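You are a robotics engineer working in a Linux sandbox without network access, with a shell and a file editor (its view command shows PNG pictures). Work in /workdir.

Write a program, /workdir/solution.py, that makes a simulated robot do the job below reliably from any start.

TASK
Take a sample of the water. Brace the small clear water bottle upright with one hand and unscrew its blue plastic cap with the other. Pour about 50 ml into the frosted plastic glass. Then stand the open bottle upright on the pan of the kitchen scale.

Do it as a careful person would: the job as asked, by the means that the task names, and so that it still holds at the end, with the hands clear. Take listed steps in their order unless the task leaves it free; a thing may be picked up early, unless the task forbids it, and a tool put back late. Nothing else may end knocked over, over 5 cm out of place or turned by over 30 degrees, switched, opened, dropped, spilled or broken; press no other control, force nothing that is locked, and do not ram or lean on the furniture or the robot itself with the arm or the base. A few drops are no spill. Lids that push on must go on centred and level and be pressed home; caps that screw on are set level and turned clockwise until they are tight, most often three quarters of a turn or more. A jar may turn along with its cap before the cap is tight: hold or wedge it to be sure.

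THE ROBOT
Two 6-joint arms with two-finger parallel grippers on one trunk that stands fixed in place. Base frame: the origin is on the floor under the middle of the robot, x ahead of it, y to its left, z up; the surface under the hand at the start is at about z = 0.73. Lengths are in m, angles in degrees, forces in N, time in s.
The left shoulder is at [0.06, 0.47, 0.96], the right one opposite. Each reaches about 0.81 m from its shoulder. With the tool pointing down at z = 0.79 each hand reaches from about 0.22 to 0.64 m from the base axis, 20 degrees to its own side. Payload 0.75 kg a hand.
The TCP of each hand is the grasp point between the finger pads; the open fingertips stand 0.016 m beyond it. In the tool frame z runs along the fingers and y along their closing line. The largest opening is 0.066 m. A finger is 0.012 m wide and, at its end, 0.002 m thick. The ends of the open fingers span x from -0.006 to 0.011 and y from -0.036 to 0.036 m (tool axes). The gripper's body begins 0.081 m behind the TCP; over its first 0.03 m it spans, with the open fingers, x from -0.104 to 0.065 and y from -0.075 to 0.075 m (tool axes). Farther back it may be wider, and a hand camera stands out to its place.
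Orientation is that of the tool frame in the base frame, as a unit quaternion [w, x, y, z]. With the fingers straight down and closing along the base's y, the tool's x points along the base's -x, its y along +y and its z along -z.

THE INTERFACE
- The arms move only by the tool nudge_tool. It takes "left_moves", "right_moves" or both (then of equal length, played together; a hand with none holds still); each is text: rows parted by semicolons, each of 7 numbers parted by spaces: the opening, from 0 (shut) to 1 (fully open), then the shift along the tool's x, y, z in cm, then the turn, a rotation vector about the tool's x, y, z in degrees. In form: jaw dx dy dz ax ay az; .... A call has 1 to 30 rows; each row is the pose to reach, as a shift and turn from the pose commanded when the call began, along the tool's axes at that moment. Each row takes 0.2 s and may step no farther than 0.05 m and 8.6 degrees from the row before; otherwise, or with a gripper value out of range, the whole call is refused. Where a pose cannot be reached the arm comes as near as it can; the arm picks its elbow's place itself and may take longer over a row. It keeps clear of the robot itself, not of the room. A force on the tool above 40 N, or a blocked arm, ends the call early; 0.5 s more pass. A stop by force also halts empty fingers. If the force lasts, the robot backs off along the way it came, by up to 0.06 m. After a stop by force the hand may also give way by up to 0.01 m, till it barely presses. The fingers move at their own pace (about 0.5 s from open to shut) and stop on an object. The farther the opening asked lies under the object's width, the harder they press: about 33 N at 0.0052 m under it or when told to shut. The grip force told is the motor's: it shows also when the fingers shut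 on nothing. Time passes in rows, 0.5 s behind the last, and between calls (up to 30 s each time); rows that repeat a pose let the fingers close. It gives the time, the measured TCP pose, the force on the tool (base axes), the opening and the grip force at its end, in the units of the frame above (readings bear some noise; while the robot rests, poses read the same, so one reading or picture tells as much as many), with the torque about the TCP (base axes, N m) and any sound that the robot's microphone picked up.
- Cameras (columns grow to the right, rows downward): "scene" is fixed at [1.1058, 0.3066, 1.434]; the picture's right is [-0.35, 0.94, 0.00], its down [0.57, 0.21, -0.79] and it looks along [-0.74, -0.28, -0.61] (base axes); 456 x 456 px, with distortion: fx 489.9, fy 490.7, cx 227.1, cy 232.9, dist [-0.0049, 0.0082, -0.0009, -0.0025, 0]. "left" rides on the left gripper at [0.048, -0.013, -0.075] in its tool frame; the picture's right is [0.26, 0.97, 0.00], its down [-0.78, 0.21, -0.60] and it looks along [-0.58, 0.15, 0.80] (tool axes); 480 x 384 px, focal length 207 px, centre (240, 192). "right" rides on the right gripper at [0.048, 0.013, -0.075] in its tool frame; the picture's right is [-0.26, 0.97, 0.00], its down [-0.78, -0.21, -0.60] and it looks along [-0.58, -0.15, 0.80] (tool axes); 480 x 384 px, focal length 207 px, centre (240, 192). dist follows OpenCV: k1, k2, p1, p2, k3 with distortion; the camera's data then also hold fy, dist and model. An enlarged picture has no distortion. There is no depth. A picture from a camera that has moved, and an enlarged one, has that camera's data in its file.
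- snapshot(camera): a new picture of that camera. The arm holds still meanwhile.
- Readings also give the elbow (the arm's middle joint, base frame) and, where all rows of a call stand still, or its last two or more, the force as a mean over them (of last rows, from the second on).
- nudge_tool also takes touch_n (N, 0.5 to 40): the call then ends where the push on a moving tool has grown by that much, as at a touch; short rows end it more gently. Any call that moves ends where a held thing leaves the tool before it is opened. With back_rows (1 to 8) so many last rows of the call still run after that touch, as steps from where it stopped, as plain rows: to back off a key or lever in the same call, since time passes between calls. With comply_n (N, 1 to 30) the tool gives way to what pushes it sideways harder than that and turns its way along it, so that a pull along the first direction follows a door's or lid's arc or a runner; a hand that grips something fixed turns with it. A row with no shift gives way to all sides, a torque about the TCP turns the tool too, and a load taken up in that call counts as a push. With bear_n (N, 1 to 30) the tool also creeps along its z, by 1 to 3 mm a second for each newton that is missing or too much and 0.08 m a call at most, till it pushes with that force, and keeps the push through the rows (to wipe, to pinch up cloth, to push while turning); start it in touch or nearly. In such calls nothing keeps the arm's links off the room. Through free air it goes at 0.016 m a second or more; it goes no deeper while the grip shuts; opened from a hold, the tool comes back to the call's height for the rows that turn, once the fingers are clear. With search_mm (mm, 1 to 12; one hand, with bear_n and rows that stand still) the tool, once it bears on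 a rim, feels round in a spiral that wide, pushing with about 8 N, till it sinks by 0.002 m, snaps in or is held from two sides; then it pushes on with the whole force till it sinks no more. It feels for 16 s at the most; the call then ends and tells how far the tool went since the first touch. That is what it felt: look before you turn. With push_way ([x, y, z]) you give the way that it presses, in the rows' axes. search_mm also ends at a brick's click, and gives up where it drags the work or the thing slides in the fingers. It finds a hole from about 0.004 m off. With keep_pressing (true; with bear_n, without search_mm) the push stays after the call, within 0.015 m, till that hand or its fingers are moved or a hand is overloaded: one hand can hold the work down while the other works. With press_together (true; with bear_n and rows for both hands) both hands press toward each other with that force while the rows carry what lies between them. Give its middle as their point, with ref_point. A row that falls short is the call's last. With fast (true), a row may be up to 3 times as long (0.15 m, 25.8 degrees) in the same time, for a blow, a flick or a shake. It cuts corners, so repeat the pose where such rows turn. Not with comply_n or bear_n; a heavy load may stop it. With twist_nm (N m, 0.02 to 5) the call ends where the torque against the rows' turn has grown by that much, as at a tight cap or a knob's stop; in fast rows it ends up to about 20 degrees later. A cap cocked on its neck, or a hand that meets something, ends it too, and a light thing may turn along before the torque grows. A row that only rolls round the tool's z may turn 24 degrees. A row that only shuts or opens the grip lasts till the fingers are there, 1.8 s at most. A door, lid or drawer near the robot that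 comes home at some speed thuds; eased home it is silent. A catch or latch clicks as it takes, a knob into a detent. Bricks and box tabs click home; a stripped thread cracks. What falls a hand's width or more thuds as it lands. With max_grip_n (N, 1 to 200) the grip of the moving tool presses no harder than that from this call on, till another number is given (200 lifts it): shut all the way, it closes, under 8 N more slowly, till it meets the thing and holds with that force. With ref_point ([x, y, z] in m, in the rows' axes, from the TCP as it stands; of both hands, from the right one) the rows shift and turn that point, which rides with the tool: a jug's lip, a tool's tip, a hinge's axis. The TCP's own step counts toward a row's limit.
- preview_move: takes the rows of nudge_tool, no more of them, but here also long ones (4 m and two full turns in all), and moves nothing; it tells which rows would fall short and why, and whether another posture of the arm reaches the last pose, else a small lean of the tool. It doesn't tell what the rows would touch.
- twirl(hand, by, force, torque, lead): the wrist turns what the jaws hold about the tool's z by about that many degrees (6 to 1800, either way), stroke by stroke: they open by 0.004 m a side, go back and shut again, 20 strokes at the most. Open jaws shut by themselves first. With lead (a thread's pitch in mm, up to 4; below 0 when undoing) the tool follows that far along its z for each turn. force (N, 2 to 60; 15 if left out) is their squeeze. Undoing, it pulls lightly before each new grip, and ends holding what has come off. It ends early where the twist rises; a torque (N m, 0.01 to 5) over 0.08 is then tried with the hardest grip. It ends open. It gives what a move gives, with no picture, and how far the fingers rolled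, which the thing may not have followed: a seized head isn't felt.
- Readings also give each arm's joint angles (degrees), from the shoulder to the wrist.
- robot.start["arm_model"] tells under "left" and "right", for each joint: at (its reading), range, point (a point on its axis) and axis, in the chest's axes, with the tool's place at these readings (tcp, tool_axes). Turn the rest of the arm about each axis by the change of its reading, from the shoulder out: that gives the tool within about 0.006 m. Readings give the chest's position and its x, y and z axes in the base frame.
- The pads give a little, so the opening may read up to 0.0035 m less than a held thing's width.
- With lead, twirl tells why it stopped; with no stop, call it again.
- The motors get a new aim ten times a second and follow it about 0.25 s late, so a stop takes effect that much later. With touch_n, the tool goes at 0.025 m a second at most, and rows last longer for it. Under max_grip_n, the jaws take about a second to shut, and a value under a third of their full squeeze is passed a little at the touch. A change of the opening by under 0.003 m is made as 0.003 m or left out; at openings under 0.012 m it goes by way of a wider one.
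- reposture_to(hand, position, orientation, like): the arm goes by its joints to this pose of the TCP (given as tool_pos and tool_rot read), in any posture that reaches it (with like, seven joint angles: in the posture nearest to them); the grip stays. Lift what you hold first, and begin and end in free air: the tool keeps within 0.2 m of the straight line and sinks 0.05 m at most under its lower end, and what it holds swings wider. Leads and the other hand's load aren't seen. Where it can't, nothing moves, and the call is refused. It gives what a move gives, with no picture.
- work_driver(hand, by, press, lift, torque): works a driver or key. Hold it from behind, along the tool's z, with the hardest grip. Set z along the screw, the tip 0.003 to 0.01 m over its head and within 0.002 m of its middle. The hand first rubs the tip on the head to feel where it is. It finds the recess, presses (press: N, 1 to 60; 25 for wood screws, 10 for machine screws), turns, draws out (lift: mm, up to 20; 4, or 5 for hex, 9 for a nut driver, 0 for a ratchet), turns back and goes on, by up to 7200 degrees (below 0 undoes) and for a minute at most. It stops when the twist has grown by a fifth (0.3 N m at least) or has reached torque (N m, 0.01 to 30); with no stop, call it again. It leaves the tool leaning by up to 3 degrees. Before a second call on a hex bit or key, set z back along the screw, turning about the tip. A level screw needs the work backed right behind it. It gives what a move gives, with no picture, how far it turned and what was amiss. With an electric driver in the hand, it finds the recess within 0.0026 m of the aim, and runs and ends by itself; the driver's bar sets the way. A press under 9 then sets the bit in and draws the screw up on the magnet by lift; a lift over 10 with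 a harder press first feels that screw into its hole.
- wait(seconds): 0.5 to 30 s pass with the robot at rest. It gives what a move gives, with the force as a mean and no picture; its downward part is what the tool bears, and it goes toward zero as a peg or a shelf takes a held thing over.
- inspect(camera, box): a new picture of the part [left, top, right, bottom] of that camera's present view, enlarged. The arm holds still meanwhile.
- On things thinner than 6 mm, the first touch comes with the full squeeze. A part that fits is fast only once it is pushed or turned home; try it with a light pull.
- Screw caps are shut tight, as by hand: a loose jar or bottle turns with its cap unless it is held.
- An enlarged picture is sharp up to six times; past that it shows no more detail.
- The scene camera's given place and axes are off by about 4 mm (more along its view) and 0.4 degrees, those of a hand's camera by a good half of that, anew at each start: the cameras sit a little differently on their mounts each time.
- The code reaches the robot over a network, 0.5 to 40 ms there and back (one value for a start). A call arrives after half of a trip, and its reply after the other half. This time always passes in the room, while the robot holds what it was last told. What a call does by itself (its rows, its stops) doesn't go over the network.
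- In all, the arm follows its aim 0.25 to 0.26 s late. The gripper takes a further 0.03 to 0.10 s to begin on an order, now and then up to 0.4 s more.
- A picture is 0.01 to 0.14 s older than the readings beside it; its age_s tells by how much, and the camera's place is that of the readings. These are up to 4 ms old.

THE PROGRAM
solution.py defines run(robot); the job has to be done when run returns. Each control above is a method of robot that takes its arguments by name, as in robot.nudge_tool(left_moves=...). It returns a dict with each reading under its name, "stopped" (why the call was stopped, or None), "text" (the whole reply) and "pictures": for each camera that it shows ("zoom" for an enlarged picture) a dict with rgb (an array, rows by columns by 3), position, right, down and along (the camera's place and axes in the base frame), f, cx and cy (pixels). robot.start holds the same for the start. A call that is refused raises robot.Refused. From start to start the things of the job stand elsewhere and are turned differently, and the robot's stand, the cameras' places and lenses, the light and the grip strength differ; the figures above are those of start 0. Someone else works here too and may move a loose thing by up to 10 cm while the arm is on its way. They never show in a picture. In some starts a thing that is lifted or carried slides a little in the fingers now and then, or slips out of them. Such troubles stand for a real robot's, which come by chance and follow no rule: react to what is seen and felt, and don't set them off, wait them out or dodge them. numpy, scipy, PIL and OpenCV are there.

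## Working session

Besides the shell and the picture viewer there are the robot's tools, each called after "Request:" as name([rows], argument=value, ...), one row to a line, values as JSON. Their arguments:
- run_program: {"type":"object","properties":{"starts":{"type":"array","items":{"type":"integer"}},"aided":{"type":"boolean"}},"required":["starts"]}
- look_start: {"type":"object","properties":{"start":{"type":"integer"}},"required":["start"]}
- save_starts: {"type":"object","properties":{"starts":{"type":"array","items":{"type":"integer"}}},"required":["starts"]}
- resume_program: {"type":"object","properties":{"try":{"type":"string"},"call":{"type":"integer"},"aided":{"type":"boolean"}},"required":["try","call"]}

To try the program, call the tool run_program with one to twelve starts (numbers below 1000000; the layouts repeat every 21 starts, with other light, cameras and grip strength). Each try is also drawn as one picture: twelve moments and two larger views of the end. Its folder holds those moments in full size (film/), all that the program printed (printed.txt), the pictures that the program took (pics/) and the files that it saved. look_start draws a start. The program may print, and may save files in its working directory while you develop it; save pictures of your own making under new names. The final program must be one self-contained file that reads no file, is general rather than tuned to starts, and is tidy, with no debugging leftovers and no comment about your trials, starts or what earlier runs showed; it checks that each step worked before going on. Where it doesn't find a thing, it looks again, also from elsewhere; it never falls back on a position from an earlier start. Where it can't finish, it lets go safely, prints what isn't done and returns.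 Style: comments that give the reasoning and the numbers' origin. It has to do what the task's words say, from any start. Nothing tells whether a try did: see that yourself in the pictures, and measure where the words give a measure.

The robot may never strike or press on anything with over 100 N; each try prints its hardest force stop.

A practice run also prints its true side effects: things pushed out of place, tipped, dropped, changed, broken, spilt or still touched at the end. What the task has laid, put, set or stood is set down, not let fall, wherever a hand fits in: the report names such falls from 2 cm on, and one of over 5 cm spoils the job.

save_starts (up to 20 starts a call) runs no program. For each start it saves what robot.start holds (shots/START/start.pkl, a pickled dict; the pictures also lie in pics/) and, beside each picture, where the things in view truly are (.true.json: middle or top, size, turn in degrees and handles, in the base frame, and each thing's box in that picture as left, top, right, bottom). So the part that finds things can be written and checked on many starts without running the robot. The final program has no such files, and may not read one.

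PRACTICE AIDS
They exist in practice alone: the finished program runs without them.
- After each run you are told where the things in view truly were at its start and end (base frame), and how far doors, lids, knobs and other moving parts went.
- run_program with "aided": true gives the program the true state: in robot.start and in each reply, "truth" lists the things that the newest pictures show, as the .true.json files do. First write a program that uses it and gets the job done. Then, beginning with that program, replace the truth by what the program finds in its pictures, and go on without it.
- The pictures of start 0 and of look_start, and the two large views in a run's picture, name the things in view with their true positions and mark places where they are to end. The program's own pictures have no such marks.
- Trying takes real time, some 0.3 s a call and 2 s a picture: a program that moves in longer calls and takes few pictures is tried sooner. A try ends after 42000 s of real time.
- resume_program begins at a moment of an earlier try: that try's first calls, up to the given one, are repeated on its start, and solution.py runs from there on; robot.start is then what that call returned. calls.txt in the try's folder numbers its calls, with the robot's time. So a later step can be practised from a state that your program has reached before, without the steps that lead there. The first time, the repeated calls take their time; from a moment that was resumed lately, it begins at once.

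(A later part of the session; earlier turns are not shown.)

```bash
cd /workdir && cat src/e_bench.py src/f_water.py
```

```text
# ---------------------------------------------------------------------------------- looking round

SAFE_HEIGHT = TABLE + 0.30  # clears the bottle by 9 cm, which allows for an uncalibrated hand
OUTLINE_RADIUS = {"cap": CAP_RADIUS, "glass": GLASS_RIM_RADIUS, "scale": SCALE_LENGTH / 2}


class Lost(Unfinished):
    """No camera shows a thing."""


class Bench:
    """The robot, and what it knows of the table."""

    def __init__(self, robot):
        self.robot, self.clock = robot, robot.start["time_s"] - time.process_time()
        self.left, self.right = Arm(self, "left"), Arm(self, "right")
        self.arms = {"left": self.left, "right": self.right}
        self.calibration = Calibration(self.arms)
        self.where = self.calibration.where
        self.first = {name: self.view(name, picture) for name, picture in robot.start["pictures"].items()}
        self.overviews = list(self.first.values())

    def call(self, control, **arguments):
        try:
            reply = getattr(self.robot, control)(**arguments)
        except self.robot.Refused as refusal:
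            raise Interrupted(f"{control} was refused: {refusal}") from None
        self.clock += 0.02  # a middling trip over the network; pictures come without the time
        if "time_s" in reply:
            self.clock = reply["time_s"] - time.process_time()
            for arm in self.arms.values():
                arm.read(reply)
        return reply

    @property
    def now(self):
        """The room's time, which runs on while the program computes."""
        return self.clock + time.process_time()

    def pause(self, seconds):
        time.sleep(seconds)
        self.clock += seconds

    def view(self, camera, picture):
        view = View(picture, camera)
        if camera in self.arms:  # the arm may have crept since its last reading
            arm = self.arms[camera]
            axes = view.read_axes @ arm.eye_axes.T
            view.joints = arm.inverse(view.read_position - axes @ arm.eye, axes, arm.joints)[0]
        return self.calibration.correct(view)

    def outlook(self, camera, joints=None):
        """A camera's geometry, now or at given joints, without taking a picture."""
        view = copy.copy(self.first[camera])
        if camera in self.arms:
            arm = self.arms[camera]
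            view.joints = arm.joints if joints is None else joints
            place, axes = arm.chain(view.joints)[:2]
            view.read_position, view.read_axes = place + axes @ arm.eye, axes @ arm.eye_axes
        return self.calibration.correct(view)

    def snapshot(self, camera):
        return self.view(camera, self.call("snapshot", camera=camera)["pictures"][camera])

    def close_up(self, camera, point, half):
        """An enlarged picture that reaches half to each side of a point; None if that is out of view."""
        view = self.outlook(camera)
        if not view.shows(point):
            return None
        pixel, reach = view.project(point), max(half * view.f / view.depth(point), 24)
        box = np.clip([pixel - reach, pixel + reach], 0, view.size).astype(int).ravel().tolist()
        return self.view(camera, self.call("inspect", camera=camera, box=box)["pictures"]["zoom"])

    def in_sight(self, arm, joints, thing):
        """Whether the hand's camera would show the thing whole, past or between the open fingers."""
        points = self.where(thing) + ring(OUTLINE_RADIUS[thing] + 0.012, count=8)
        place, axes = arm.pose(joints)
        rays = (points - place) @ axes - arm.eye
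        at_tips = arm.eye + rays * (FINGERTIP[2] - arm.eye[2]) / np.maximum(rays[:, 2:], 1e-4)
        free = (np.abs(at_tips[:, 1]) < FINGERTIP[1] - 0.003) | (at_tips[:, 0] > FINGERTIP[0] + 0.006)
        return np.all(free & self.outlook(arm.side, joints).shows(points))

    def sight(self, camera, thing, near=None, half=0.05):
        """Look for a thing round a place, by default its last one, and take the sighting in."""
        near = self.where(thing) if near is None else near
        view = self.close_up(camera, near, OUTLINE_RADIUS[thing] + half + 0.01)
        point = None if view is None else find(view, thing, near, half)
        if point is not None:
            self.calibration.add(view, thing, point)
        return point is not None

    def search(self, camera, thing, view=None):
        """Look for a thing at its last place, then as far round that as two moves of 10 cm may take it."""
        known = thing in self.calibration.spots
        if known and self.sight(camera, thing):
            return True
        middle, half = (self.where(thing)[:2], np.full(2, 0.2)) if known else (REACH_MIDDLE, REACH_HALF)
        tried = []
        for guess in GUESS[thing](view or self.snapshot(camera), middle, half):
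            if len(tried) < 4 and np.all(np.abs(guess[:2] - middle) < half) and all(
                    gap_on_table(guess, other) > 0.03 for other in tried):
                if self.sight(camera, thing, guess):
                    return True
                tried.append(guess)
        return False

    def locate(self, thing, arms, view=None):
        """Find a thing with the scene camera, or else from above with these free hands."""
        if self.search("scene", thing, view):
            return
        for arm in arms:
            inward = arm.bearing(np.append(REACH_MIDDLE, 0))
            if thing in self.calibration.spots:
                inward = arm.bearing(self.where(thing))
            for swivel, reach, pitch in ((0, 0.45, 90), (0, 0.58, 65), (-22, 0.5, 75), (22, 0.5, 75)):
                place = np.append((arm.shoulder + reach * heading(inward + swivel))[:2], SAFE_HEIGHT + 0.04)
                joints = arm.from_above(place, pitch)
                if joints is not None and self.clear_of_other_hand(arm, place):
                    arm.glide(joints)
                    if self.search(arm.side, thing):
                        self.park(arm)
                        return
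            self.park(arm)
        raise Lost(f"the {thing} is nowhere to be seen")

    def clear_of_other_hand(self, arm, place):
        """A hand with its camera reaches 0.13 m from its axis."""
        other = self.left if arm is self.right else self.right
        return gap_on_table(place, other.pose()[0]) > 0.29

    def park(self, arm):
        """Raise a hand that points down and draw it in, where it hides least from the scene camera."""
        place, axes = arm.pose(arm.aim)
        raised = np.append(place[:2], SAFE_HEIGHT)
        if place[2] < SAFE_HEIGHT - 0.03 and arm.solve([(raised, axes)]):
            arm.move(raised)
        eye, outward = self.outlook("scene").position, np.sign(arm.shoulder[1])
        lines = [unit(self.where(thing) - eye) for thing in self.calibration.spots] or [unit(UP * TABLE - eye)]

        def openness(joints):
            place, _, _, pivots = arm.chain(joints)
            parts = np.array([place, (place + pivots[4]) / 2, pivots[4], pivots[3], pivots[2]]) - eye
            return min(0.17, min(np.linalg.norm(np.cross(parts, line), axis=1).min() for line in lines))

        places = [np.append((arm.shoulder + 0.3 * heading(outward * swivel))[:2], SAFE_HEIGHT + 0.02)
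                  for swivel in (-10, 15, 40, 65)]
        arm.glide(max((arm.from_above(place) for place in places), key=openness))

    def survey(self, arm, views):
        """Calibrate a hand by looking at cap and glass from the postures that tell the most."""
        cap, glass = arm.bearing(self.where("cap")), arm.bearing(self.where("glass"))
        choices = []
        for bearing, (reach, pitch) in itertools.product(
                np.linspace(min(cap, glass) - 10, max(cap, glass) + 10, 5),
                ((0.32, 90), (0.42, 90), (0.51, 90), (0.45, 65), (0.6, 65))):
            place = np.append((arm.shoulder + reach * heading(bearing))[:2], SAFE_HEIGHT)
            joints = arm.from_above(place, pitch, spare=5)
            if joints is not None and self.clear_of_other_hand(arm, place):
                choices += [np.append(joints[:5], np.radians(roll)) for roll in range(-135, 136, 45)]
        for _ in range(views + 3):
            seen = [[thing for thing in ("cap", "glass") if self.in_sight(arm, joints, thing)] for joints in choices]
            best = np.argmax([self.calibration.worth(arm, *choice) for choice in zip(choices, seen)])
            arm.glide(choices.pop(best))
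            self.overviews.append(self.snapshot(arm.side))
            self.calibration.add_fingertips(self.overviews[-1])
            found = False
            for thing in seen[best]:
                # The fixed camera first: a thing that someone has moved must not pass for an arm's error.
                self.sight("scene", thing, half=0.11)
                found |= self.sight(arm.side, thing, half=0.07)
            views -= found
            if views == 0:
                self.park(arm)
                return
        raise Unfinished(f"the {arm.side} camera does not show cap and glass well enough to guide the hand")


class FreeTable:
    """Where the table is bare: some picture shows wood there. Anything else counts as a thing."""

    CELL = 0.01

    def __init__(self, bench):
        self.glass = bench.where("glass")
        self.grid = level_grid(REACH_MIDDLE, REACH_HALF + 0.1, TABLE, self.CELL)
        bare = np.zeros(self.grid.shape[:2], bool)
        for view in bench.overviews:
            _, warmth, seen = table_colours(bench.calibration.correct(view), self.grid)
            near = np.linalg.norm(self.grid - view.position, axis=-1) < (2.0 if view.camera == "scene" else 0.65)
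            bare |= seen & near & (warmth > 0.5) & (warmth < 1.45)  # yellow paint is twice as warm
        # The bottle is going to leave its spot, and glass and scale are reckoned with by their shapes.
        bare |= (gap_on_table(self.grid, bench.where("cap")) < 0.06) | (gap_on_table(self.grid, self.glass) < 0.05)
        bare = cv2.morphologyEx(np.uint8(bare), cv2.MORPH_CLOSE, np.ones((2, 2), np.uint8))
        low = bare | (gap_on_table(self.grid, bench.where("scale")) < 0.165)
        self.to_any, self.to_tall = (cv2.distanceTransform(mask, cv2.DIST_L2, 5) * self.CELL for mask in (bare, low))

    def look_up(self, distances, points):
        cells = np.round((points[..., :2] - self.grid[0, 0, :2]) / self.CELL).astype(int)
        cells = np.clip(cells, 0, np.array(distances.shape) - 1)
        return distances[cells[..., 0], cells[..., 1]]

    def room(self, points):
        """How far it is from points on the table to the nearest thing."""
        return np.minimum(self.look_up(self.to_any, points), gap_on_table(points, self.glass) - GLASS_RIM_RADIUS)

    def clearance(self, points):
        """How near points in the air come to anything; things not known are taken as 5 cm high."""
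        x, z = points[:, 0], points[:, 2]
        return min(np.min(z - LEVEL["scale"]),
                   np.maximum(x - 0.19, z - 0.855).min(),  # the robot's own platform
                   np.maximum(gap_on_table(points, self.glass) - GLASS_RIM_RADIUS, z - LEVEL["glass"]).min(),
                   np.maximum(self.look_up(self.to_tall, points) - self.CELL, z - TABLE - 0.05).min())


def box_points(x, y, z):
    return np.array(list(itertools.product(*(np.linspace(low, high, int((high - low) / 0.03) + 2)
                                             for low, high in (x, y, z)))))


# Fingers, their rail, the camera, the bracket that stands out opposite, and the wrist, in tool axes.
HAND = np.vstack([box_points((-0.012, 0.012), (-0.05, 0.05), (-0.06, 0.016)),
                  box_points((-0.026, 0.026), (-0.075, 0.075), (-0.111, -0.06)),
                  box_points((0.026, 0.065), (-0.026, 0.026), (-0.1, -0.07)),
                  box_points((-0.104, -0.04), (-0.03, 0.03), (-0.135, -0.081)),
                  box_points((-0.035, 0.035), (-0.04, 0.04), (-0.24, -0.13))])


# ---------------------------------------------------------------------------------- the held bottle

class Hold:
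    """Where the bottle sits in the left hand, in the tool's axes, followed by the print on its label.

    Between the pads it can only slide along x and z, tip about y, and spin. The label's teal field
    tells surely but roughly how far it has slid; small marks in the print then tell the rest.
    """

    SINKING = np.array([0.85, 1.05, -0.023])  # how the label seems to sink with the slides, and with a radian of tip

    def __init__(self, bench, foot):
        self.bench, self.gap, self.firm = bench, bench.left.gap, True
        self.change, self.mouth_trim = np.zeros(3), np.zeros(3)
        place, axes = bench.left.pose()
        self.foot, self.axis = (foot - place) @ axes, UP @ axes
        self.first_axis, self.middle = self.axis, self.foot + LABEL_MIDDLE * self.axis
        self.fine, self.coarse = self.unrolled(0.045, 62, 0.0002), self.unrolled(0.075, 47, 0.001)
        self.marks = self.traits = self.field = None

    def unrolled(self, reach, spread, cell):
        """The wall that faces the camera, in square cells from the label's middle: print slides on it unchanged."""
        side = unit(np.cross(self.axis, self.bench.left.eye - self.middle))
        angles = np.arange(-np.radians(spread), np.radians(spread), cell / LABEL_RADIUS)[:, None]
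        return np.arange(-reach, reach, cell)[:, None, None] * self.axis + LABEL_RADIUS * (
            np.cos(angles) * np.cross(side, self.axis) + np.sin(angles) * side)

    def look(self):
        """A picture of the left camera, placed in the tool's axes."""
        view = self.bench.snapshot("left")
        place, axes = self.bench.left.pose(view.joints)
        view.position, view.axes = (view.position - place) @ axes, axes.T @ view.axes
        return view

    def marks_in(self, view):
        """Small marks on the unrolled wall and their looks. The blue print shows best in red."""
        red = sample(view.logs()[..., 0], view.project(self.middle + self.fine))
        ink = np.uint8(np.clip(128 + 250 * (red - cv2.GaussianBlur(red, (0, 0), 14)), 0, 255))
        keys, traits = cv2.SIFT_create(contrastThreshold=0.01).detectAndCompute(ink, None)
        return sample(self.fine, np.array([[key.pt for key in keys]]) + 0.5)[0], traits

    def field_in(self, view):
        """How the teal changes up the wall, with the letters wiped out. Glints run upright and add little."""
        logs = sample(view.logs(1.0), view.project(self.middle + self.coarse))
        teal = cv2.morphologyEx(logs[..., 1] - logs[..., 0], cv2.MORPH_OPEN, np.ones((3, 3), np.uint8))
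        return np.gradient(cv2.GaussianBlur(teal, (0, 0), 2.5), axis=0) * view.shows(self.middle + self.coarse)

    def remember(self):
        """Note the label's looks before the first lift, when the cap no longer tints the shoulder."""
        view = self.look()
        marks, traits = self.marks_in(view)
        printed = np.abs(marks @ self.axis) < LABEL_HEIGHT / 2 - 0.002
        self.marks, self.traits = marks[printed], traits[printed]
        self.field = self.field_in(view)[45:-45, 6:-6].copy()  # leaves room for 45 mm of slide and 11 degrees of spin

    def sunk_in(self, view):
        return 0.001 * (45 - np.argmax(cv2.matchTemplate(self.field_in(view), self.field, cv2.TM_CCORR).max(axis=1)))

    def measure(self, view, sunk):
        """Slide along x and z, tip and spin since the grip; None if too few marks are found again.

        The small print repeats every 11 mm, so a mark has to have sunk about as far as the field.
        """
        marks, traits = self.marks_in(view)
        pairs = [(best.queryIdx, best.trainIdx) for best, second in cv2.BFMatcher().knnMatch(self.traits, traits, 2)
                 if best.distance < 0.8 * second.distance
                 and abs((self.marks[best.queryIdx] - marks[best.trainIdx]) @ self.first_axis - sunk) < 0.006]
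        if len(pairs) < 8:
            return None
        before, now = self.marks[np.array(pairs)[:, 0]], marks[np.array(pairs)[:, 1]]
        shifts = now - before
        agree = max(np.linalg.norm(shifts[:, None] - shifts, axis=-1) < 0.004, key=np.sum)
        if agree.sum() < 8:
            return None

        def misses(change):
            turned = before[agree] @ (rotation([0, change[2], 0]) @ rotation(change[3] * self.first_axis)).T
            pixels = view.project(self.middle + [change[0], 0, change[1]] + turned)
            # What the marks leave open is drawn toward no change: a pixel counts as 3 mm or 3 degrees.
            return np.append(pixels - view.project(self.middle + now[agree]), change[1:] / [0.003, 0.05, 0.2])

        return least_squares(misses, [np.median(shifts[agree, 0]), 0, 0, 0], x_scale=[1e-3, 1e-3, 0.03, 0.03],
                             loss="cauchy").x

    def update(self):
        """Look at the seat. Small slides leave it firm; from 15 mm on the pads come near the shoulder."""
        if self.marks is None:
            self.remember()
            return
        gap, view = self.bench.left.gap, self.look()
        sunk = self.sunk_in(view)
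        change = self.measure(view, sunk)
        if gap < self.gap - 0.004:
            # The pads have come onto the shoulder, which begins 30 mm above them, or onto the neck.
            self.change = np.array([np.interp(gap, (2 * MOUTH_RADIUS, self.gap), (0.06, 0.025)), 0.0, 0.0])
        elif change is not None and abs(change[:3] @ self.SINKING - sunk) < 0.005:
            self.change = change[:3]
        else:  # the field does not bear the marks out, and by itself tells only of a slide
            self.change[0] += sunk - self.change @ self.SINKING
        self.firm &= np.hypot(*self.change[:2]) < 0.015 and abs(self.change[2]) < np.radians(13)
        self.axis = rotation([0, self.change[2], 0]) @ self.first_axis
        self.foot = self.middle + [self.change[0], 0, self.change[1]] - LABEL_MIDDLE * self.axis

    def mouth(self):
        return self.foot + BOTTLE_HEIGHT * self.axis + self.mouth_trim

    def sight_mouth(self):
        """Put the mouth where the right camera sees it, or else leave that to the label.

        The label, which the grip squashes, tells little of a tip, and 6 degrees move the mouth by 1 cm.
        """
        place, axes = self.bench.left.pose()
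        mouth = place + axes @ self.mouth()
        view = self.bench.close_up("right", mouth, 0.055)
        seen, score = (mouth, 0.0) if view is None else match_mouth(view, mouth, axes @ self.axis)
        if score > 0.28:
            # The likeliest shift onto that line of sight: the label may be 8 mm off along x and z, the hand 2 mm.
            spread, across = np.array([0.008, 0.002, 0.008]), np.cross(np.eye(3), unit(seen - view.position) @ axes)
            miss = (seen - mouth) @ axes + self.mouth_trim
            self.mouth_trim = spread * np.linalg.lstsq(across * spread, across @ miss, rcond=1e-6)[0]


# ---------------------------------------------------------------------------------- the water

# The glass's floor and its printed marks: ml, and height above its foot.
MARK_ML, MARK_HEIGHT = (0, 20, 40, 60, 80, 100), (0.002, 0.0148, 0.0266, 0.0377, 0.0481, 0.0579)
THIN_STREAM = 7.0  # ml a second in a stream that just shows


class Gauge:
    """Reads the water on the glass's far wall, which the right camera sees through the opening.

    Water turns whatever is behind it bluer, by 0.3 in log colour, while shade and exposure leave
    the ratio of blue to red alone. So each picture is compared with one of the dry glass. A glare
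    on the table comes and goes by as much when the bottle tips, but only water has sharp edges.
    """

    HEIGHTS = np.arange(0.002, 0.054, 0.0005)

    def __init__(self, bench):
        self.bench, self.volume = bench, 0.0
        # The dry pictures are renewed as the bottle comes near; the oldest is from before any drop.
        self.dry, self.readings = collections.deque(maxlen=4), []
        self.rim = self.wall = self.open = self.latest = self.still = None

    def aim(self):
        """Take up the glass from where the right camera is now."""
        self.rim = self.bench.where("glass")
        eye = self.bench.outlook("right").position - self.rim
        heights, angles = self.HEIGHTS[:, None], np.radians(azimuth_of(-eye) + np.arange(-56, 57, 2))
        radius = np.interp(heights, (0, GLASS_HEIGHT), (GLASS_FOOT_RADIUS, GLASS_RIM_RADIUS)) - 0.0007
        self.wall = np.stack(np.broadcast_arrays(
            radius * np.cos(angles), radius * np.sin(angles), heights - GLASS_HEIGHT), axis=-1)
        at_rim = self.wall + (eye - self.wall) * self.wall[..., 2:] / (self.wall[..., 2:] - eye[2])
        self.open = np.linalg.norm(at_rim, axis=-1) < GLASS_RIM_RADIUS - 0.002
        # With water in the glass there is no dry picture to be had, and the plain colours must do.
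        self.dry.extend([self.look()[0] * (self.volume < 10)] * self.dry.maxlen)
        self.still = None

    def look(self):
        """How blue the far wall is, and the time of that picture."""
        for _ in range(2):
            view = self.bench.close_up("right", self.rim - UP * 0.02, 0.055)
            taken = self.bench.now - view.age
            rim, share = fit_glass(view, self.rim)
            if share > 0.45 and gap_on_table(rim, self.bench.where("glass")) < 0.012:
                self.rim, logs = rim, sample(view.logs(1.0), view.project(rim + self.wall))
                return logs[..., 2] - logs[..., 0], taken
        raise Interrupted("the glass has moved or is hidden")

    def measure(self):
        """Note the ml in the glass; tells whether a stream runs into it."""
        self.latest, taken = self.look()
        rows = self.open.sum(axis=1) >= 12
        blue = np.average((self.latest - self.dry[0])[rows], axis=1, weights=self.open[rows])
        # 5 mm below a line against 5 mm above it: glare gives up to 0.08, waves blur water's 0.3 to 0.1.
        edges = correlate1d(blue, np.repeat([0.1, -0.1], 10), mode="nearest")
        top = np.argmax(edges) if edges.max() > (0.05 if self.volume > 10 else 0.11) else 0
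        self.volume = np.interp(self.HEIGHTS[rows][top - 1], MARK_HEIGHT, MARK_ML) if top else 0.0
        # A stream is a narrow band in most rows above; drops that an earlier pour has left are none.
        change = self.latest - (self.dry[0] if self.still is None else self.still)
        above = ((change - median_filter(change, (1, 21)) > 0.07) & self.open)[rows].sum(axis=1)[top + 8:]
        running = len(above) < 3 or np.percentile(above, 30) >= 3
        self.readings.append((taken, self.volume))
        if self.volume < 3 and not running:
            self.dry.append(self.latest)
        return running

    def read(self):
        """The ml in the glass and the ml a second that come; medians over 2.4 s pass over waves and glints."""
        running, now = self.measure(), self.bench.now
        recent = [reading for reading in self.readings if reading[0] > now - 2.4]
        flow = np.median([(late[1] - early[1]) / (late[0] - early[0]) for early, late in
                          itertools.combinations(recent, 2) if late[0] > early[0] + 0.4] or [0.0])
        volume = np.median([volume + flow * (now - taken) for taken, volume in recent[-5:]])
        return volume, max(flow, running * (THIN_STREAM if len(recent) < 4 else 1.0))

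    def at_rest(self):
        """The ml in the glass once the waves have died down."""
        self.readings, self.volume = [], 0.0
        for seconds in (0.8, 0.2, 0.2):
            self.bench.pause(seconds)
            self.measure()
        self.still = self.latest
        return np.median(np.array(self.readings)[:, 1])
```

```bash
cd /workdir && sed -n 1,300p src/g_job.py
```

```text
# ---------------------------------------------------------------------------------- the job

BODY_FORCE, CAP_FORCE = 28, 25  # N: enough for a hand-tight cap, and the bottle's thin wall still springs back
GRIP_HEIGHT = 0.105  # on the label, as near the water's middle as the camera below the hand allows
GRIP_PITCH = 10  # takes the wrist 2 cm over the glass, should that stand behind the hand
CAP_REACH = 0.011  # the cap's middle beyond the TCP, so that the fingertips miss the neck's ring
LOW_CARRY = 0.013  # of the shut bottle's foot: just clear, since it hangs by its cap alone
HIGH_CARRY = 0.1  # of the open bottle's foot: 3 cm over the glass
EASY_STRETCH = 0.66  # from the left shoulder; 5 cm farther out it can stall under the full bottle
START_TILT, LAST_TILT = 40, 100  # a nearly full bottle begins to pour at 50, an empty one ends at 100
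FINE_TILT = 76  # from here on the water's surface is over 70 cm2, so that small steps are needed
ENOUGH_ML = SAMPLE_ML - 4  # the least that can be added is about 8 ml
SINK = 0.006  # a thing is set down this far past where it should bear; the soft arm then presses with a few N
STOP_LAG = 0.5  # s that water still comes: the arm's delay of 0.25, tipping back, and the fall

# A pour: the azimuth that the bottle tips toward, the tool's before it tips, and the least height of both.
Plan = collections.namedtuple("Plan", "toward azimuth floor")


def on_table(point, height=0.0):
    return np.append(point[:2], TABLE + height)


class Job:
    def __init__(self, robot):
        self.bench = Bench(robot)
        self.left, self.right, self.where = self.bench.left, self.bench.right, self.bench.where
        self.left_is_level = False
        self.hold = None  # while the left hand has the bottle
        self.spot = self.azimuth = None  # where the left hand took it, and from which way
        self.gauge = Gauge(self.bench)

    # ------------------------------------------------------------------ getting ready

    def look_round(self):
        bench = self.bench
        missing = [thing for thing in LEVEL if not bench.search("scene", thing, bench.first["scene"])]
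        for arm in (self.left, self.right):
            bench.park(arm)
            bench.overviews.append(bench.snapshot(arm.side))
        bench.overviews.append(bench.snapshot("scene"))
        for thing in missing:
            bench.locate(thing, (self.left, self.right), bench.overviews[-1])
        bench.survey(self.left, 4)
        bench.survey(self.right, 3)

    def grip_pose(self, foot, azimuth, back=0.0, rise=0.0):
        """The left hand nearly level at the bottle on this foot, its pads 5 mm past the widest line."""
        return foot + UP * (GRIP_HEIGHT + rise) + heading(azimuth) * (0.005 - back), tool_axes(azimuth, GRIP_PITCH)

    def way_in(self, table, foot, spare):
        """The best azimuth for the left hand to come to a bottle on this foot or leave it, and its worth.

        The worth is the hand's clearance up to 28 mm, less a little for a turned wrist.
        """
        best = (None, 0.0)
        for swivel in (0, 10, -10, 20, -20, 30, -30):
            azimuth = self.left.bearing(foot) + swivel
            low = [self.grip_pose(foot, azimuth, back) for back in (0.0, 0.045, 0.09)]
            high = [self.grip_pose(foot, azimuth, rise=HIGH_CARRY), self.grip_pose(foot, azimuth, 0.14, 0.2)]
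            worth = min(0.028, *(table.clearance(place + HAND @ axes.T) for place, axes in low)) - 0.0002 * abs(swivel)
            if worth > best[1] and self.left.solve(low + high, self.left.posture(foot, -50), spare):
                best = (azimuth, worth)
        return best

    def approach(self, table, cap, wanted):
        """The way in to the bottle under this cap, if it is worth enough and the cap can be turned there."""
        if self.right.from_above(cap + UP * 0.09, spare=6) is not None:
            azimuth, worth = self.way_in(table, on_table(cap), spare=8)
            if worth > wanted:
                return azimuth, worth
        return None, -np.inf

    def overstretch(self, point):
        return max(0.0, gap_on_table(point, self.left.shoulder) - EASY_STRETCH)

    def work_spot(self, table):
        """The nearest bare spot, with a clear way to it, where both hands can work on the bottle."""
        cap, best = self.where("cap"), (None, -np.inf)
        spots = level_grid(REACH_MIDDLE, REACH_HALF, LEVEL["cap"], 0.025).reshape(-1, 3)
        spots = spots[(table.room(spots) > BOTTLE_RADIUS + 0.035) & (gap_on_table(spots, self.right.shoulder) < 0.52)
                      & (gap_on_table(spots, self.left.shoulder) < 0.74)]
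        for spot in spots[np.argsort(gap_on_table(spots, cap))]:
            # 1 cm of clearance is worth a way of 25 cm, or 5 cm of overstretch.
            toll = 0.04 * gap_on_table(spot, cap) + 0.2 * self.overstretch(spot)
            way = table.room(np.linspace(cap, spot, 30))
            if 0.028 - toll > best[1] and way.min() > min(BOTTLE_RADIUS + 0.02, way[0] - 0.003):
                worth = self.approach(table, spot, 0.008)[1] - toll
                if worth > best[1]:
                    best = (spot, worth)
        if best[0] is None:
            raise Unfinished("there is no free spot where both hands reach the bottle")
        return best[0]

    def take_cap(self, pitch, roll, force):
        """Shut the right hand on the cap, correcting by its camera on the way down.

        Returns False, with the hand above the bottle, if the cap is not where it was expected.
        """
        arm, bench, planned = self.right, self.bench, self.where("cap")
        above = arm.from_above(planned + UP * 0.1, pitch, roll)
        if above is None:
            return False
        arm.glide(above)
        axes = arm.pose(above)[1]
        for rise in (0.1, 0.04, 0.0):
            arm.move(self.where("cap") - axes[:, 2] * CAP_REACH + UP * rise * 0.9, axes, step=0.012)
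            arm.settle(0.001 + 0.04 * rise)
            if not bench.sight("right", "cap", half=0.04) or gap_on_table(self.where("cap"), planned) > 0.025:
                arm.move(*arm.pose(above))
                return False
        arm.move(self.where("cap") - axes[:, 2] * CAP_REACH, axes)
        arm.settle()
        arm.grip(force)
        if not self.holds_cap():
            arm.release()
            arm.move(*arm.pose(above))
            return False
        return True

    def holds_cap(self):
        return abs(self.right.gap - 2 * CAP_RADIUS) < 0.006

    def move_bottle(self, spot):
        """Carry the shut bottle by its cap, just clear of the table."""
        arm, cap = self.right, self.where("cap")
        # A leaning hand reaches farther; it leans enough to keep the elbow well bent, if it can.
        pitch = next((pitch for spare, flattest in ((35, 55), (10, 40)) for pitch in range(90, flattest - 1, -5)
                      if all(arm.from_above(end + UP * 0.1, pitch, spare=spare) is not None for end in (cap, spot))),
                     None)
        if pitch is None:
            raise Unfinished("the bottle is out of the right hand's reach")
        if not self.take_cap(pitch, 0, CAP_FORCE):
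            return
        axes = tool_axes(arm.bearing(spot), pitch)
        place = spot - axes[:, 2] * CAP_REACH
        try:
            arm.shift(UP * LOW_CARRY, step=0.005)
            arm.settle(0.003)
            arm.move(place + UP * LOW_CARRY, axes, step=0.012)
            arm.settle(0.003)
            arm.move(place - UP * SINK, step=0.004, free=False)
            arm.sink()
        finally:
            arm.release()
            place, axes = arm.pose()
            self.bench.calibration.new_spot("cap", place + axes[:, 2] * CAP_REACH)
            arm.shift(UP * 0.06, step=0.015)
        self.bench.sight("right", "cap")

    # ------------------------------------------------------------------ bracing and opening

    def level_left_hand(self, azimuth):
        """Turn the left hand from pointing down to level, high above the table."""
        arm, place = self.left, on_table(self.left.shoulder + 0.46 * heading(azimuth / 2), SAFE_HEIGHT - TABLE + 0.03)
        arm.swing(arm.solve([(place, tool_axes(azimuth / 2, GRIP_PITCH))], arm.posture(place, -50))[0])
        self.left_is_level = True

    def sight_label(self, foot, half=0.025):
        """The foot of the upright bottle whose label the left camera shows near this foot; or None."""
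        label = find_label(self.bench.snapshot("left"), foot + UP * LABEL_MIDDLE, half)
        return None if label is None else np.append(label[:2], foot[2])

    def close_on_bottle(self, foot, azimuth):
        """Come up to the bottle, steering by its label, and shut the left hand. False if it is not there."""
        arm = self.left
        for back in (0.09, 0.06):
            arm.move(*self.grip_pose(foot, azimuth, back), step=0.02)
            arm.settle(0.002)
            foot = self.sight_label(foot)
            if foot is None:
                return False
        arm.move(*self.grip_pose(foot, azimuth, 0.055))
        arm.settle(0.0008)
        arm.move(*self.grip_pose(foot, azimuth), step=0.006)
        arm.grip(BODY_FORCE)
        # The thin wall gives by about 1 cm under the pads.
        if not 0.042 < arm.gap < 2 * BOTTLE_RADIUS + 0.002:
            arm.release()
            arm.move(*self.grip_pose(foot, azimuth, 0.09), step=0.008)
            return False
        self.hold, self.spot, self.azimuth = Hold(self.bench, foot), foot, azimuth
        return True

    def grip_bottle(self, azimuth):
        """Bring the left hand down behind the bottle and take it, unless something has moved meanwhile."""
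        arm, bench = self.left, self.bench
        foot, glass = on_table(self.where("cap")), self.where("glass")
        if not self.left_is_level:
            self.level_left_hand(azimuth)
        waiting = arm.solve([self.grip_pose(foot, azimuth, 0.14, 0.2)], arm.posture(foot, -50))[0]
        arm.glide(waiting)
        try:
            arm.move(*self.grip_pose(foot, azimuth, 0.14, 0.12), step=0.02)  # the camera level with the cap
            bench.sight("scene", "glass", half=0.11)
            if (bench.sight("left", "cap") and gap_on_table(self.where("cap"), foot) < 0.02
                    and gap_on_table(self.where("glass"), glass) < 0.015):
                self.close_on_bottle(on_table(self.where("cap")), azimuth)
        finally:
            if self.hold is None:
                arm.release()
                arm.move(*arm.pose(waiting))

    def brace(self):
        """End with the left hand holding the bottle on the table, where the right can reach its cap."""
        wanted, slack = 0.016, 0.02
        for _ in range(6):
            self.bench.locate("cap", (self.right,))
            self.bench.locate("glass", (self.right,))
            table = FreeTable(self.bench)
            azimuth = self.approach(table, self.where("cap"), wanted)[0]
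            if azimuth is None or self.overstretch(self.where("cap")) > slack:
                if self.left_is_level:
                    self.level_left_hand(0.0)
                try:
                    self.move_bottle(self.work_spot(table))
                finally:
                    self.bench.park(self.right)
                wanted, slack = 0.005, 0.09  # there is no better spot than this one
            else:
                self.grip_bottle(azimuth)
                if self.hold:
                    return
        raise Unfinished("the left hand gets no hold of the bottle")

    def unscrew(self):
        """Turn the cap left by nearly the wrist's whole range, till a light pull lifts it off."""
        arm, loose = self.right, False
        self.bench.calibration.new_spot("cap", self.spot)  # the grip may have shifted it a little
        for force in (CAP_FORCE, CAP_FORCE, 33, 33, 33):  # 33 N is all that the fingers have
            if not self.take_cap(90, -160, force):
                if loose:
                    print("the cap has slipped out of the right hand")
                    return
                continue
            place, axes = arm.pose(arm.aim)
            try:
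                # The thread lifts the cap by about 2.5 mm in a turn.
                arm.follow([(place + UP * 0.0025 * angle / 360, rotation(UP * np.radians(angle)) @ axes)
                            for angle in np.linspace(0, 320, 44)[1:]], free=False)
                before, held = arm.pose()[0], self.left.pose()[0]
                arm.shift(UP * 0.014, step=0.003, free=False)
                if self.holds_cap() and (arm.pose()[0] - before - (self.left.pose()[0] - held))[2] > 0.007:
                    loose = True
                    arm.shift(UP * 0.05, step=0.012)
                    if self.holds_cap():
                        return
                else:
                    arm.move(before, step=0.004, free=False)
            except Interrupted as trouble:
                print("gripping the cap anew:", trouble)
            arm.release()
            arm.move(place + UP * 0.09)
        raise Unfinished("the cap does not come off")

    def lay_cap_down(self):
        """Set the cap on bare table, far enough off for the hand's camera mount to miss the bottle."""
        arm, table, bottle = self.right, FreeTable(self.bench), self.spot
        if not self.holds_cap():
            self.bench.park(arm)
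            return
        spots = level_grid(REACH_MIDDLE, REACH_HALF, TABLE + CAP_HEIGHT / 2 + CAP_REACH, 0.02).reshape(-1, 3)
        reach = gap_on_table(spots, arm.shoulder)
        spots = spots[(reach > 0.3) & (reach < 0.5) & (spots[:, 0] > 0.31) & (gap_on_table(spots, bottle) > 0.2)
                      & (spots[:, 1] < bottle[1])]
        spot = spots[np.argmax(np.minimum(table.room(spots), 0.13) - 0.1 * gap_on_table(spots, bottle))]
        if table.room(spot) < 0.05:
            raise Unfinished("there is no room for the cap")
        arm.glide(arm.from_above(on_table(spot, BOTTLE_HEIGHT + 0.07)))
        arm.move(spot + UP * 0.02)
        arm.settle(0.003)
        arm.move(spot + UP * 0.002, step=0.005, free=False)
        arm.sink()
        arm.release()
        self.bench.park(arm)

    # ------------------------------------------------------------------ the open bottle

    def standing(self, foot, azimuth, plumb=1.0):
        """The left tool's pose for the bottle's foot at a place, with this share of its lean taken out."""
        axes = tool_axes(azimuth, GRIP_PITCH)
        axes = rotation(plumb * Rotation.align_vectors([UP], [axes @ self.hold.axis])[0].as_rotvec()) @ axes
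        return foot - axes @ self.hold.foot, axes

    def held_foot(self):
        place, axes = self.left.pose()
        return place + axes @ self.hold.foot

    def carry(self, foot, azimuth, step=0.016, free=True):
        """Move the open bottle, as plumb as the wrist can make it. At 8 cm a second the water stays calm."""
        for plumb in (1.0, 0.7, 0.4):
            with contextlib.suppress(Unreachable):
                self.left.move(*self.standing(foot, azimuth, plumb), step=step, turn=4, free=free)
                return
        self.left.move(*self.standing(foot, azimuth, 0.0), step=step, turn=4, free=free)

    def check_hold(self):
        self.hold.update()
        if not self.hold.firm:
            raise Interrupted("the bottle has slipped")
```

```bash
cd /workdir && sed -n 300,600p src/g_job.py; cat dev/wrap.py; cat dev/build.sh
```

```text
            raise Interrupted("the bottle has slipped")

    def drawn_in(self, foot):
        """The place toward the left shoulder where lifting gets easy, or as far as the table is bare."""
        way = foot - np.linspace(0, self.overstretch(foot), 8)[:, None] * heading(self.left.bearing(foot))
        bare = np.append(FreeTable(self.bench).room(way[1:]) > BOTTLE_RADIUS + 0.012, False)
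        return way[np.argmin(bare)]

    def take_anew(self):
        """Find the open bottle where it left the hand, if need be from other sides, and take it."""
        table = FreeTable(self.bench)
        for swivel, half in ((0, 0.05), (0, 0.11), (15, 0.11), (-15, 0.11)):
            with contextlib.suppress(Unreachable):
                self.left.move(*self.grip_pose(self.spot, self.azimuth + swivel, 0.13, 0.03), step=0.02)
                self.left.settle(0.003)
                foot = self.sight_label(self.spot, half)
                azimuth = None if foot is None else self.way_in(table, foot, spare=4)[0]
                if azimuth is not None and self.close_on_bottle(foot, azimuth):
                    return
        raise Unfinished("the bottle does not stand where it left the hand")

    def lift(self):
        """Raise the open bottle, looking at its seat on the way, and take it anew if it has slipped."""
        for _ in range(6):
            if self.hold is None:
                self.take_anew()
            try:
                self.check_hold()
                for height in (0.03, HIGH_CARRY):
                    foot = self.held_foot()
                    if foot[2] < TABLE + height - 0.01:
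                        self.carry(on_table(self.drawn_in(foot), height), azimuth_of(self.left.pose()[1][:, 2]))
                        self.left.settle(0.004)
                        self.check_hold()
                return
            except Interrupted as trouble:
                print("taking the bottle anew:", trouble)
                self.put_back()
        raise Unfinished("the bottle cannot be lifted in a firm hold")

    def set_down(self, foot, azimuth):
        """Lower the bottle till its foot bears, which holds the tool back above its aim, and let go."""
        arm = self.left
        if self.held_foot()[2] - foot[2] > 0.03:
            self.carry(foot + UP * 0.025, azimuth)
            arm.settle(0.002)
        for depth in np.arange(SINK, 0.045, SINK):
            self.carry(foot - UP * depth, azimuth, step=0.004, free=False)
            arm.sink()
            if arm.off_aim()[2] > SINK / 2:
                break
        self.let_go_of_bottle()

    def let_go_of_bottle(self):
        """Open the left hand and draw it straight back, as the fingers clear the wall by only 2 mm."""
        self.left.release()
        self.hold = None
        self.left.shift(-0.09 * heading(azimuth_of(self.left.pose(self.left.aim)[1][:, 2])) + UP * 0.005, step=0.008)

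    def put_back(self):
        """Stand the bottle where it was taken from; or, if it has dropped out, note where to look for it."""
        self.hold.update()
        foot = self.held_foot()
        if self.left.gap < MOUTH_RADIUS:
            self.spot = on_table(foot, SCALE_HEIGHT * (gap_on_table(foot, self.where("scale")) < SCALE_WIDTH / 2))
            self.azimuth = azimuth_of(self.left.pose()[1][:, 2])
            self.let_go_of_bottle()
            return
        if gap_on_table(foot, self.spot) > 0.03:
            for place in (foot, self.spot):
                self.carry(on_table(place, HIGH_CARRY), self.azimuth)
        self.set_down(self.spot, self.azimuth)

    def withdraw(self):
        """Take the empty left hand up and back, clear of everything."""
        place, axes = self.left.pose(self.left.aim)
        self.left.move(on_table(place - 0.04 * axes[:, 2], SAFE_HEIGHT - TABLE))

    # ------------------------------------------------------------------ pouring

    def load(self):
        """Points of the left hand and round the held bottle's foot, in the tool's axes."""
        return np.vstack([HAND, self.hold.foot + ring(BOTTLE_RADIUS, count=16) @ self.standing(UP, 0.0)[1]])

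    def pouring(self, plan, tilt):
        """The left tool's pose for the bottle tilted by so much with its lip over the glass."""
        way = heading(plan.toward)
        turn = rotation(np.cross(UP, way) * np.radians(tilt))
        axes = turn @ self.standing(UP, plan.azimuth)[1]
        lip = axes @ self.hold.mouth() + turn @ way * MOUTH_RADIUS
        # The lip keeps 26 mm above the rim, or as much more as keeps hand and foot above the plan's
        # floor. It stops short of the middle by what the stream arcs forward, at 0.09 m/s.
        fall = max(0.026, plan.floor + lip[2] - (self.load() @ axes[2]).min() - GLASS_HEIGHT)
        return on_table(self.where("glass"), GLASS_HEIGHT + fall) - way * 0.09 * np.sqrt(2 * fall / 9.81) - lip, axes

    def beside_glass(self, plan):
        """The foot's place and the tool's azimuth from which the bottle is tipped."""
        return on_table(self.where("glass"), HIGH_CARRY) - 0.075 * heading(plan.toward), plan.azimuth

    def plan_pour(self):
        """A way to pour that clears everything with the lip low, and the right arm's joints to watch it.

        The bottle tips to the hand's right, by a roll of the wrist, and lies on the lower finger.
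        Tipping it forward as well raises the gripper's rail, but only the pads' friction holds it that
        way, and from about 30 degrees on it would swivel between them.
        """
        table, glass, load, choices = FreeTable(self.bench), self.where("glass"), self.load(), []
        for swivel, forward, floor in itertools.product(range(-36, 61, 12), (0, 12), (0.033, 0.048, 0.065)):
            azimuth = self.left.bearing(glass) + swivel
            plan = Plan(azimuth - 90 + forward, azimuth, floor)
            poses = [self.pouring(plan, tilt) for tilt in (START_TILT, 55, 70, 85, LAST_TILT)]
            room = min(table.clearance(place + load @ axes.T) for place, axes in poses)
            if room > 0.012:
                toll = 0.3 * poses[3][0][2] + 0.00005 * abs(swivel) + 0.0002 * forward
                choices.append((min(room, 0.015) - toll, plan, [self.standing(*self.beside_glass(plan))] + poses))
        for _, plan, poses in sorted(choices, key=lambda choice: -choice[0]):
            if self.left.solve(poses, self.left.posture(glass, -50), spare=8):
                lookout = self.lookout(plan)
                if lookout is not None:
                    return plan, lookout
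        raise Unfinished("the hands cannot pour and watch where the glass stands")

    def lookout(self, plan):
        """Joints that give the right camera a clear view of the glass past the left hand; or None.

        From 53 degrees above, the opening shows the far wall right down to the floor. For a far
        glass the hand has to point forward, and then rolls to turn its camera down.
        """
        arm, choices = self.right, []
        middle = on_table(self.where("glass"), 0.03)
        poses = [self.standing(*self.beside_glass(plan))]
        poses += [self.pouring(plan, tilt) for tilt in (START_TILT, 60, 80, 90)]
        left = cKDTree(np.vstack([place + HAND @ axes.T for place, axes in poses]))
        for swivel, pitch, roll in itertools.product(range(-20, 61, 10), range(90, 10, -10), (0, -90, 90, -160, 160)):
            sight = tool_axes(arm.bearing(middle) + swivel, 53)[:, 2]
            eye = middle - 0.36 * sight
            axes = tool_axes(arm.bearing(eye), pitch) @ rotation(UP * np.radians(roll))
            place = eye - axes @ arm.eye
            view = np.linalg.norm(np.cross(left.data - middle, sight), axis=1).min()
            if view > 0.025 and sight @ axes @ arm.eye_axes[:, 2] > np.cos(np.radians(33)):
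                apart = left.query(place + HAND @ axes.T)[0].min()
                toll = 0.0001 * abs(swivel) + 0.00002 * (90 - pitch + abs(roll))
                if apart > 0.035:
                    choices.append((min(view, 0.045) + min(apart, 0.06) - toll, place, axes, roll))
        for spare, (_, place, axes, roll) in itertools.product((30, 4), sorted(choices, key=lambda choice: -choice[0])):
            path = arm.solve([(place, axes)], arm.posture(place, 60, roll), spare)
            if path and self.bench.in_sight(arm, path[0], "glass"):
                return path[0]
        return None

    def pour(self):
        """Bring the bottle and the right camera to the glass, fill that, and right the bottle again."""
        bench = self.bench
        if self.gauge.volume > ENOUGH_ML:
            return
        self.lift()
        bench.search("scene", "glass")
        glass, (plan, lookout) = self.where("glass"), self.plan_pour()
        self.carry(*self.beside_glass(plan))
        try:
            self.right.glide(lookout)
            self.right.settle(0.004)
            if not bench.search("right", "glass"):
                bench.locate("glass", (self.right,))
                raise Interrupted("the glass was not under the bottle")
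            if gap_on_table(self.where("glass"), glass) > 0.015:
                raise Interrupted("the glass has moved")
            self.check_hold()
            try:
                self.left.move(*self.pouring(plan, START_TILT), step=0.012, turn=5)
                self.left.settle(0.003)
                self.gauge.aim()
                print(f"poured {self.fill(plan):.0f} ml")
            finally:
                self.tip_back(plan, START_TILT)
                self.carry(*self.beside_glass(plan))
        finally:
            bench.park(self.right)

    def tip_back(self, plan, tilt):
        """Come back to this tilt by 7 degrees a row, with the lip kept over the glass for the last drops."""
        now = np.degrees(np.arccos(min(1.0, (self.left.pose(self.left.aim)[1] @ self.hold.axis)[2])))
        if now > tilt + 1:
            tilts = np.linspace(now, tilt, int(np.ceil((now - tilt) / 7.5)) + 1)[1:]
            self.left.follow([self.pouring(plan, each) for each in tilts], hold=0)

    def tip_on(self, plan, tilt):
        """Tip on from this tilt, step by step, till the water is about to reach the mark; returns that tilt.

        Past the first drops each degree lets up to 15 ml more out, and 4 degrees give 10 ml a second.
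        """
        stepped, flow = self.bench.now, 0.0
        while tilt < LAST_TILT:
            if flow < 1:
                self.check_hold()
                self.hold.sight_mouth()
            volume, flow = self.gauge.read()
            missing = SAMPLE_ML - volume
            if missing < 2 + flow * STOP_LAG:  # running water reads about 2 ml low
                return tilt
            if (flow < 1 and volume < 3) or (missing > 3 * flow and self.bench.now > stepped + 1.2):
                tilt += 2 if missing > 25 and tilt < FINE_TILT else 1 if missing > 12 else 0.5
                self.left.follow([self.pouring(plan, tilt)], hold=0)
                stepped = self.bench.now
            else:
                self.bench.pause(0.1)
        raise Unfinished(f"the bottle gave only {self.gauge.volume:.0f} ml")

    def fill(self, plan):
        """Pour, read the calm water, and top it up if it falls short; returns the ml."""
        tilt = START_TILT
        for slack in range(6):  # it gets less particular with each top-up
            tilt = max(self.tip_on(plan, tilt) - 14, START_TILT - 10)  # far enough back to stop the stream at once
            self.tip_back(plan, tilt)
            volume = self.gauge.at_rest()
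            if volume > ENOUGH_ML - slack:
                return volume
        raise Unfinished(f"the glass holds only {volume:.0f} ml")

    # ------------------------------------------------------------------ finishing

    def stand_on_scale(self):
        bench = self.bench
        self.lift()
        try:
            bench.locate("scale", (self.right,))
        except Lost:
            print("the left arm hides the scale; going by where it was last seen")
        pan = self.where("scale")
        azimuth = self.way_in(FreeTable(bench), pan, spare=4)[0]
        if azimuth is None:
            raise Unfinished("the left hand has no way to the scale")
        self.carry(on_table(pan, HIGH_CARRY), azimuth)
        self.check_hold()
        bench.sight("scene", "scale", half=0.11)
        if gap_on_table(self.where("scale"), pan) > 0.015:
            raise Interrupted("the scale has moved")
        self.spot, self.azimuth = self.where("scale"), azimuth
        self.set_down(self.spot, azimuth)
        self.left.move(*self.grip_pose(self.spot, azimuth, 0.09))
        foot = self.sight_label(self.spot)
        self.withdraw()
        if foot is None:
            raise Unfinished("the bottle is not seen upright on the pan")

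    def give_up(self):
        """Set down whatever is held and take the hands away, as far as that can be done."""
        def clear_right_hand():
            if self.hold and self.holds_cap():
                self.lay_cap_down()
            self.right.release()
            self.bench.park(self.right)

        def clear_left_hand():
            if self.hold:
                self.put_back()
            self.withdraw()

        for step in (clear_right_hand, clear_left_hand):
            try:
                persist(step)
            except Unfinished as trouble:
                print("a hand could not be cleared:", trouble)


def persist(step, tries=5):
    """Do a step, and begin it again whenever it is interrupted."""
    for _ in range(tries - 1):
        try:
            return step()
        except Interrupted as trouble:
            print("trying again:", trouble)
    return step()


def run(robot):
    job = Job(robot)
    steps = {"finding the things": job.look_round, "bracing the bottle": job.brace,
             "unscrewing the cap": job.unscrew, "laying the cap down": job.lay_cap_down,
             "pouring the sample": job.pour, "standing the bottle on the scale": job.stand_on_scale}
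    for done, step in enumerate(steps.values()):
        try:
            persist(step)
        except Exception as trouble:  # whatever went wrong, the bottle must not stay in the air
            print(f"giving up: {trouble}. Not done: {', '.join(list(steps)[done:])}")
            job.give_up()
            return
    print("done")

# ======================= development only =======================
import pickle, traceback, sys
np.set_printoptions(suppress=True,precision=4,linewidth=220)
DEV={'truth':{}, 'views':[], 'job':None}
LOG=open('log.txt','w')
def log(*a): print(*a,file=LOG,flush=True)
def mm(v): return np.round(np.asarray(v)*1000,1)
_call=Bench.call
def call(self,control,**k):
    r=_call(self,control,**k); DEV['n']=DEV.get('n',0)+1; 
    if 'time_s' in r: DEV['last']=r
    for t in r.get('truth',[]) or []: DEV['truth'][t['name']]=dict(t,time=round(self.now,1))
    t=[l for l in r['text'].split('\n') if l and not l.startswith(('time_s','left_','right_','chest','left joints allow','right joints allow'))]
    if t and control not in('snapshot','inspect'): log('   TEXT',DEV['n'],t)
    return r
Bench.call=call
def true_of(thing):
    g=DEV['truth']
    try:
        if thing=='glass': return np.array(g['frosted plastic glass']['centre'])+[0,0,.0325]
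        if thing=='scale': return np.array(g['kitchen scale pan']['top'])
        return np.array(g['still water bottle']['centre'])+[0,0,.092]
    except KeyError: return np.full(3,np.nan)
_sight=Bench.sight
def sight(self,camera,thing,near=None,half=0.05):
    n=len(self.calibration.state); r=_sight(self,camera,thing,near,half); c=self.calibration
    log(f"#{DEV['n']} t={self.now:.1f} sight {camera} {thing} {r}",*( ['NEW' if len(c.state)>n else '','miss',np.round(np.linalg.norm(c.weigh(c.sightings[-1])[0]),1),'err',mm(self.where(thing)-true_of(thing))] if r else []))
    return r
Bench.sight=sight
def traced(cls,name,arm=False):
    f=getattr(cls,name)
    def g(self,*a,**k):
        b=self if isinstance(self,Bench) else self.bench
        if not arm: log(f"#{DEV.get('n')} t={b.now:.1f} >> {name}",*[getattr(x,'side',x) for x in a if not isinstance(x,(View,FreeTable))])
        try: r=f(self,*a,**k)
        except Unfinished as e: log('   RAISE',name,e); raise
        except Exception: log(traceback.format_exc()); raise
        if arm:
            log(f"#{DEV.get('n')} t={b.now:.1f}   {self.side[0]}.{name} at {mm(self.pose()[0]).round()} off {mm(self.off_aim())} dq {np.degrees(self.joints-self.aim).round(1)} sag {np.degrees(self.sag).round(1)} gap {self.gap} F {DEV['last'][self.side+'_contact_force']} q {np.degrees(self.joints).round()}")
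        else:
            t=DEV['truth'].get('still water bottle',{})
            log(f"#{DEV.get('n')} t={b.now:.1f} << {name}",r,'bottle',t.get('centre'),t.get('yaw'),t.get('tilt'),'@',t.get('time'))
        return r
    setattr(cls,name,g)
for n in('move','settle','sink','grip','release','glide','swing'): traced(Arm,n,True)
for n in('survey','locate'): traced(Bench,n)
for n in('work_spot','take_cap','move_bottle','grip_bottle','close_on_bottle','unscrew','lay_cap_down','lift','take_anew','put_back','set_down','plan_pour','pour','stand_on_scale','give_up'): traced(Job,n)
_fl=find_label
def find_label(view,guess,half):
    r=_fl(view,guess,half); log('LABEL',DEV['n'],half,*([None] if r is None else [mm(r-guess),round(fit_label(view,view.logs(),r)[1],2)])); DEV['views'].append(('label',view,guess,(guess if r is None else r,0))); return r
_play=Arm.play
def play(self,path,free=True):
    b=self.joints; s=self.sag.copy()
    try: _play(self,path,free)
    finally: DEV.setdefault('plays',[]).append((self.side,b,np.array(path),s,self.way.copy(),self.joints,free,self.gap))
Arm.play=play
_look=Hold.look
def look(self):
    v=_look(self); DEV['views'].append(('hold',v,self.middle,self.first_axis,DEV['truth'].get('still water bottle'))); return v
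Hold.look=look
_upd=Hold.update; _meas=Hold.measure
def measure(self,view,sunk):
    DEV['m']=r=_meas(self,view,sunk); DEV['sunk']=sunk; return r
Hold.measure=measure
def update(self):
    DEV['m']=None; DEV['sunk']=0; _upd(self); t=DEV['truth'].get('still water bottle'); m=DEV['m']
    p,R=self.bench.left.pose(); mid=p+R@(self.foot+.096*self.axis); a=R@self.axis
    log('HELD #',DEV['n'],'gap',self.bench.left.gap,'marks',len(self.marks),'band',mm(DEV['sunk']),'firm' if self.firm else 'SLIPPED','used',(self.change*[1000,1000,57.3]).round(),'change',*([None] if m is None else [mm(m[:2]),np.degrees(m[2:]).round(1)]),*(['true-believed in tool',mm((np.array(t['centre'])-mid)@R),'tilt',t['tilt'],'believed',np.degrees(np.arccos(min(1,a[2]))).round(1)] if t else []))
Hold.update=update
_mm=match_mouth
def match_mouth(view,guess,axis):
    t0=time.process_time(); r=_mm(view,guess,axis); DEV['mouth']=(r[1],time.process_time()-t0); DEV['views'].append(('mouth',view,guess,axis,r)); return r
_sm=Hold.sight_mouth
def sm(self):
    r=_sm(self); a=self.bench.left; m=self.mouth(); (p,R),(p2,R2)=a.pose(),a.pose(a.aim)
    log('MOUTH #',DEV['n'],r,'score %.2f cpu %.2f'%DEV.pop('mouth',(-1,0)),'trim',mm(self.mouth_trim),'mouth in tool',mm(m),'lag',mm(p+R@m-p2-R2@m)); return r
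Hold.sight_mouth=sm
_gl=Gauge.look
def gl(self):
    r=_gl(self); j=DEV['job']; p,R=j.left.pose(); DEV['views'].append(('gauge',DEV['zoom'],self.rim,p+R@j.hold.mouth(),R@j.hold.axis,r[1])); return r
Gauge.look=gl
_cu=Bench.close_up
def close_up(self,camera,point,half):
    v=_cu(self,camera,point,half); DEV['zoom']=v; return v
Bench.close_up=close_up
_rd=Gauge.read; _ar=Gauge.at_rest; _gm=Gauge.measure
def gm(self):
    DEV['run']=r=_gm(self); return r
Gauge.measure=gm
def rd(self):
    r=_rd(self); j=DEV['job']; DEV['tilt']=np.degrees(np.arccos((j.left.pose()[1]@j.hold.axis)[2]))
    log('GAUGE #%d t=%.2f tilt %.1f V %.1f run %d fit %.1f flow %.1f'%(DEV['n'],self.bench.now,DEV['tilt'],self.volume,DEV['run'],*r)); DEV['read']=r; return r
Gauge.read=rd
def ar(self):
    r=_ar(self); log('REST',round(r,1),np.round(np.array(self.readings)[:,1],1),'after',np.round(DEV['read'],1),'lag %.2f'%((r-DEV['read'][0])/max(DEV['read'][1],.1)),'tilt %.1f'%DEV['tilt'])
    cv2.imwrite('rest.png',DEV['zoom'].rgb[...,::-1]); return r
Gauge.at_rest=ar
_ji=Job.__init__
def ji(self,robot): _ji(self,robot); DEV['job']=self
Job.__init__=ji
_run=run
def run(robot):
    for t in robot.start.get('truth',[]) or []: DEV['truth'][t['name']]=t
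    try: _run(robot)
    finally:
        V=[(t,v.__dict__,*r) for t,v,*r in DEV['views']]
        for k in range(0,len(V),45): pickle.dump(V[k:k+45],open('views%02d.pkl'%(k//45),'wb'))
        pickle.dump(DEV.get('plays'),open('plays.pkl','wb'))
#!/bin/bash
cd /workdir; cat src/[a-y]_*.py > dev/main.py; cat dev/main.py "$@" > solution.py
```

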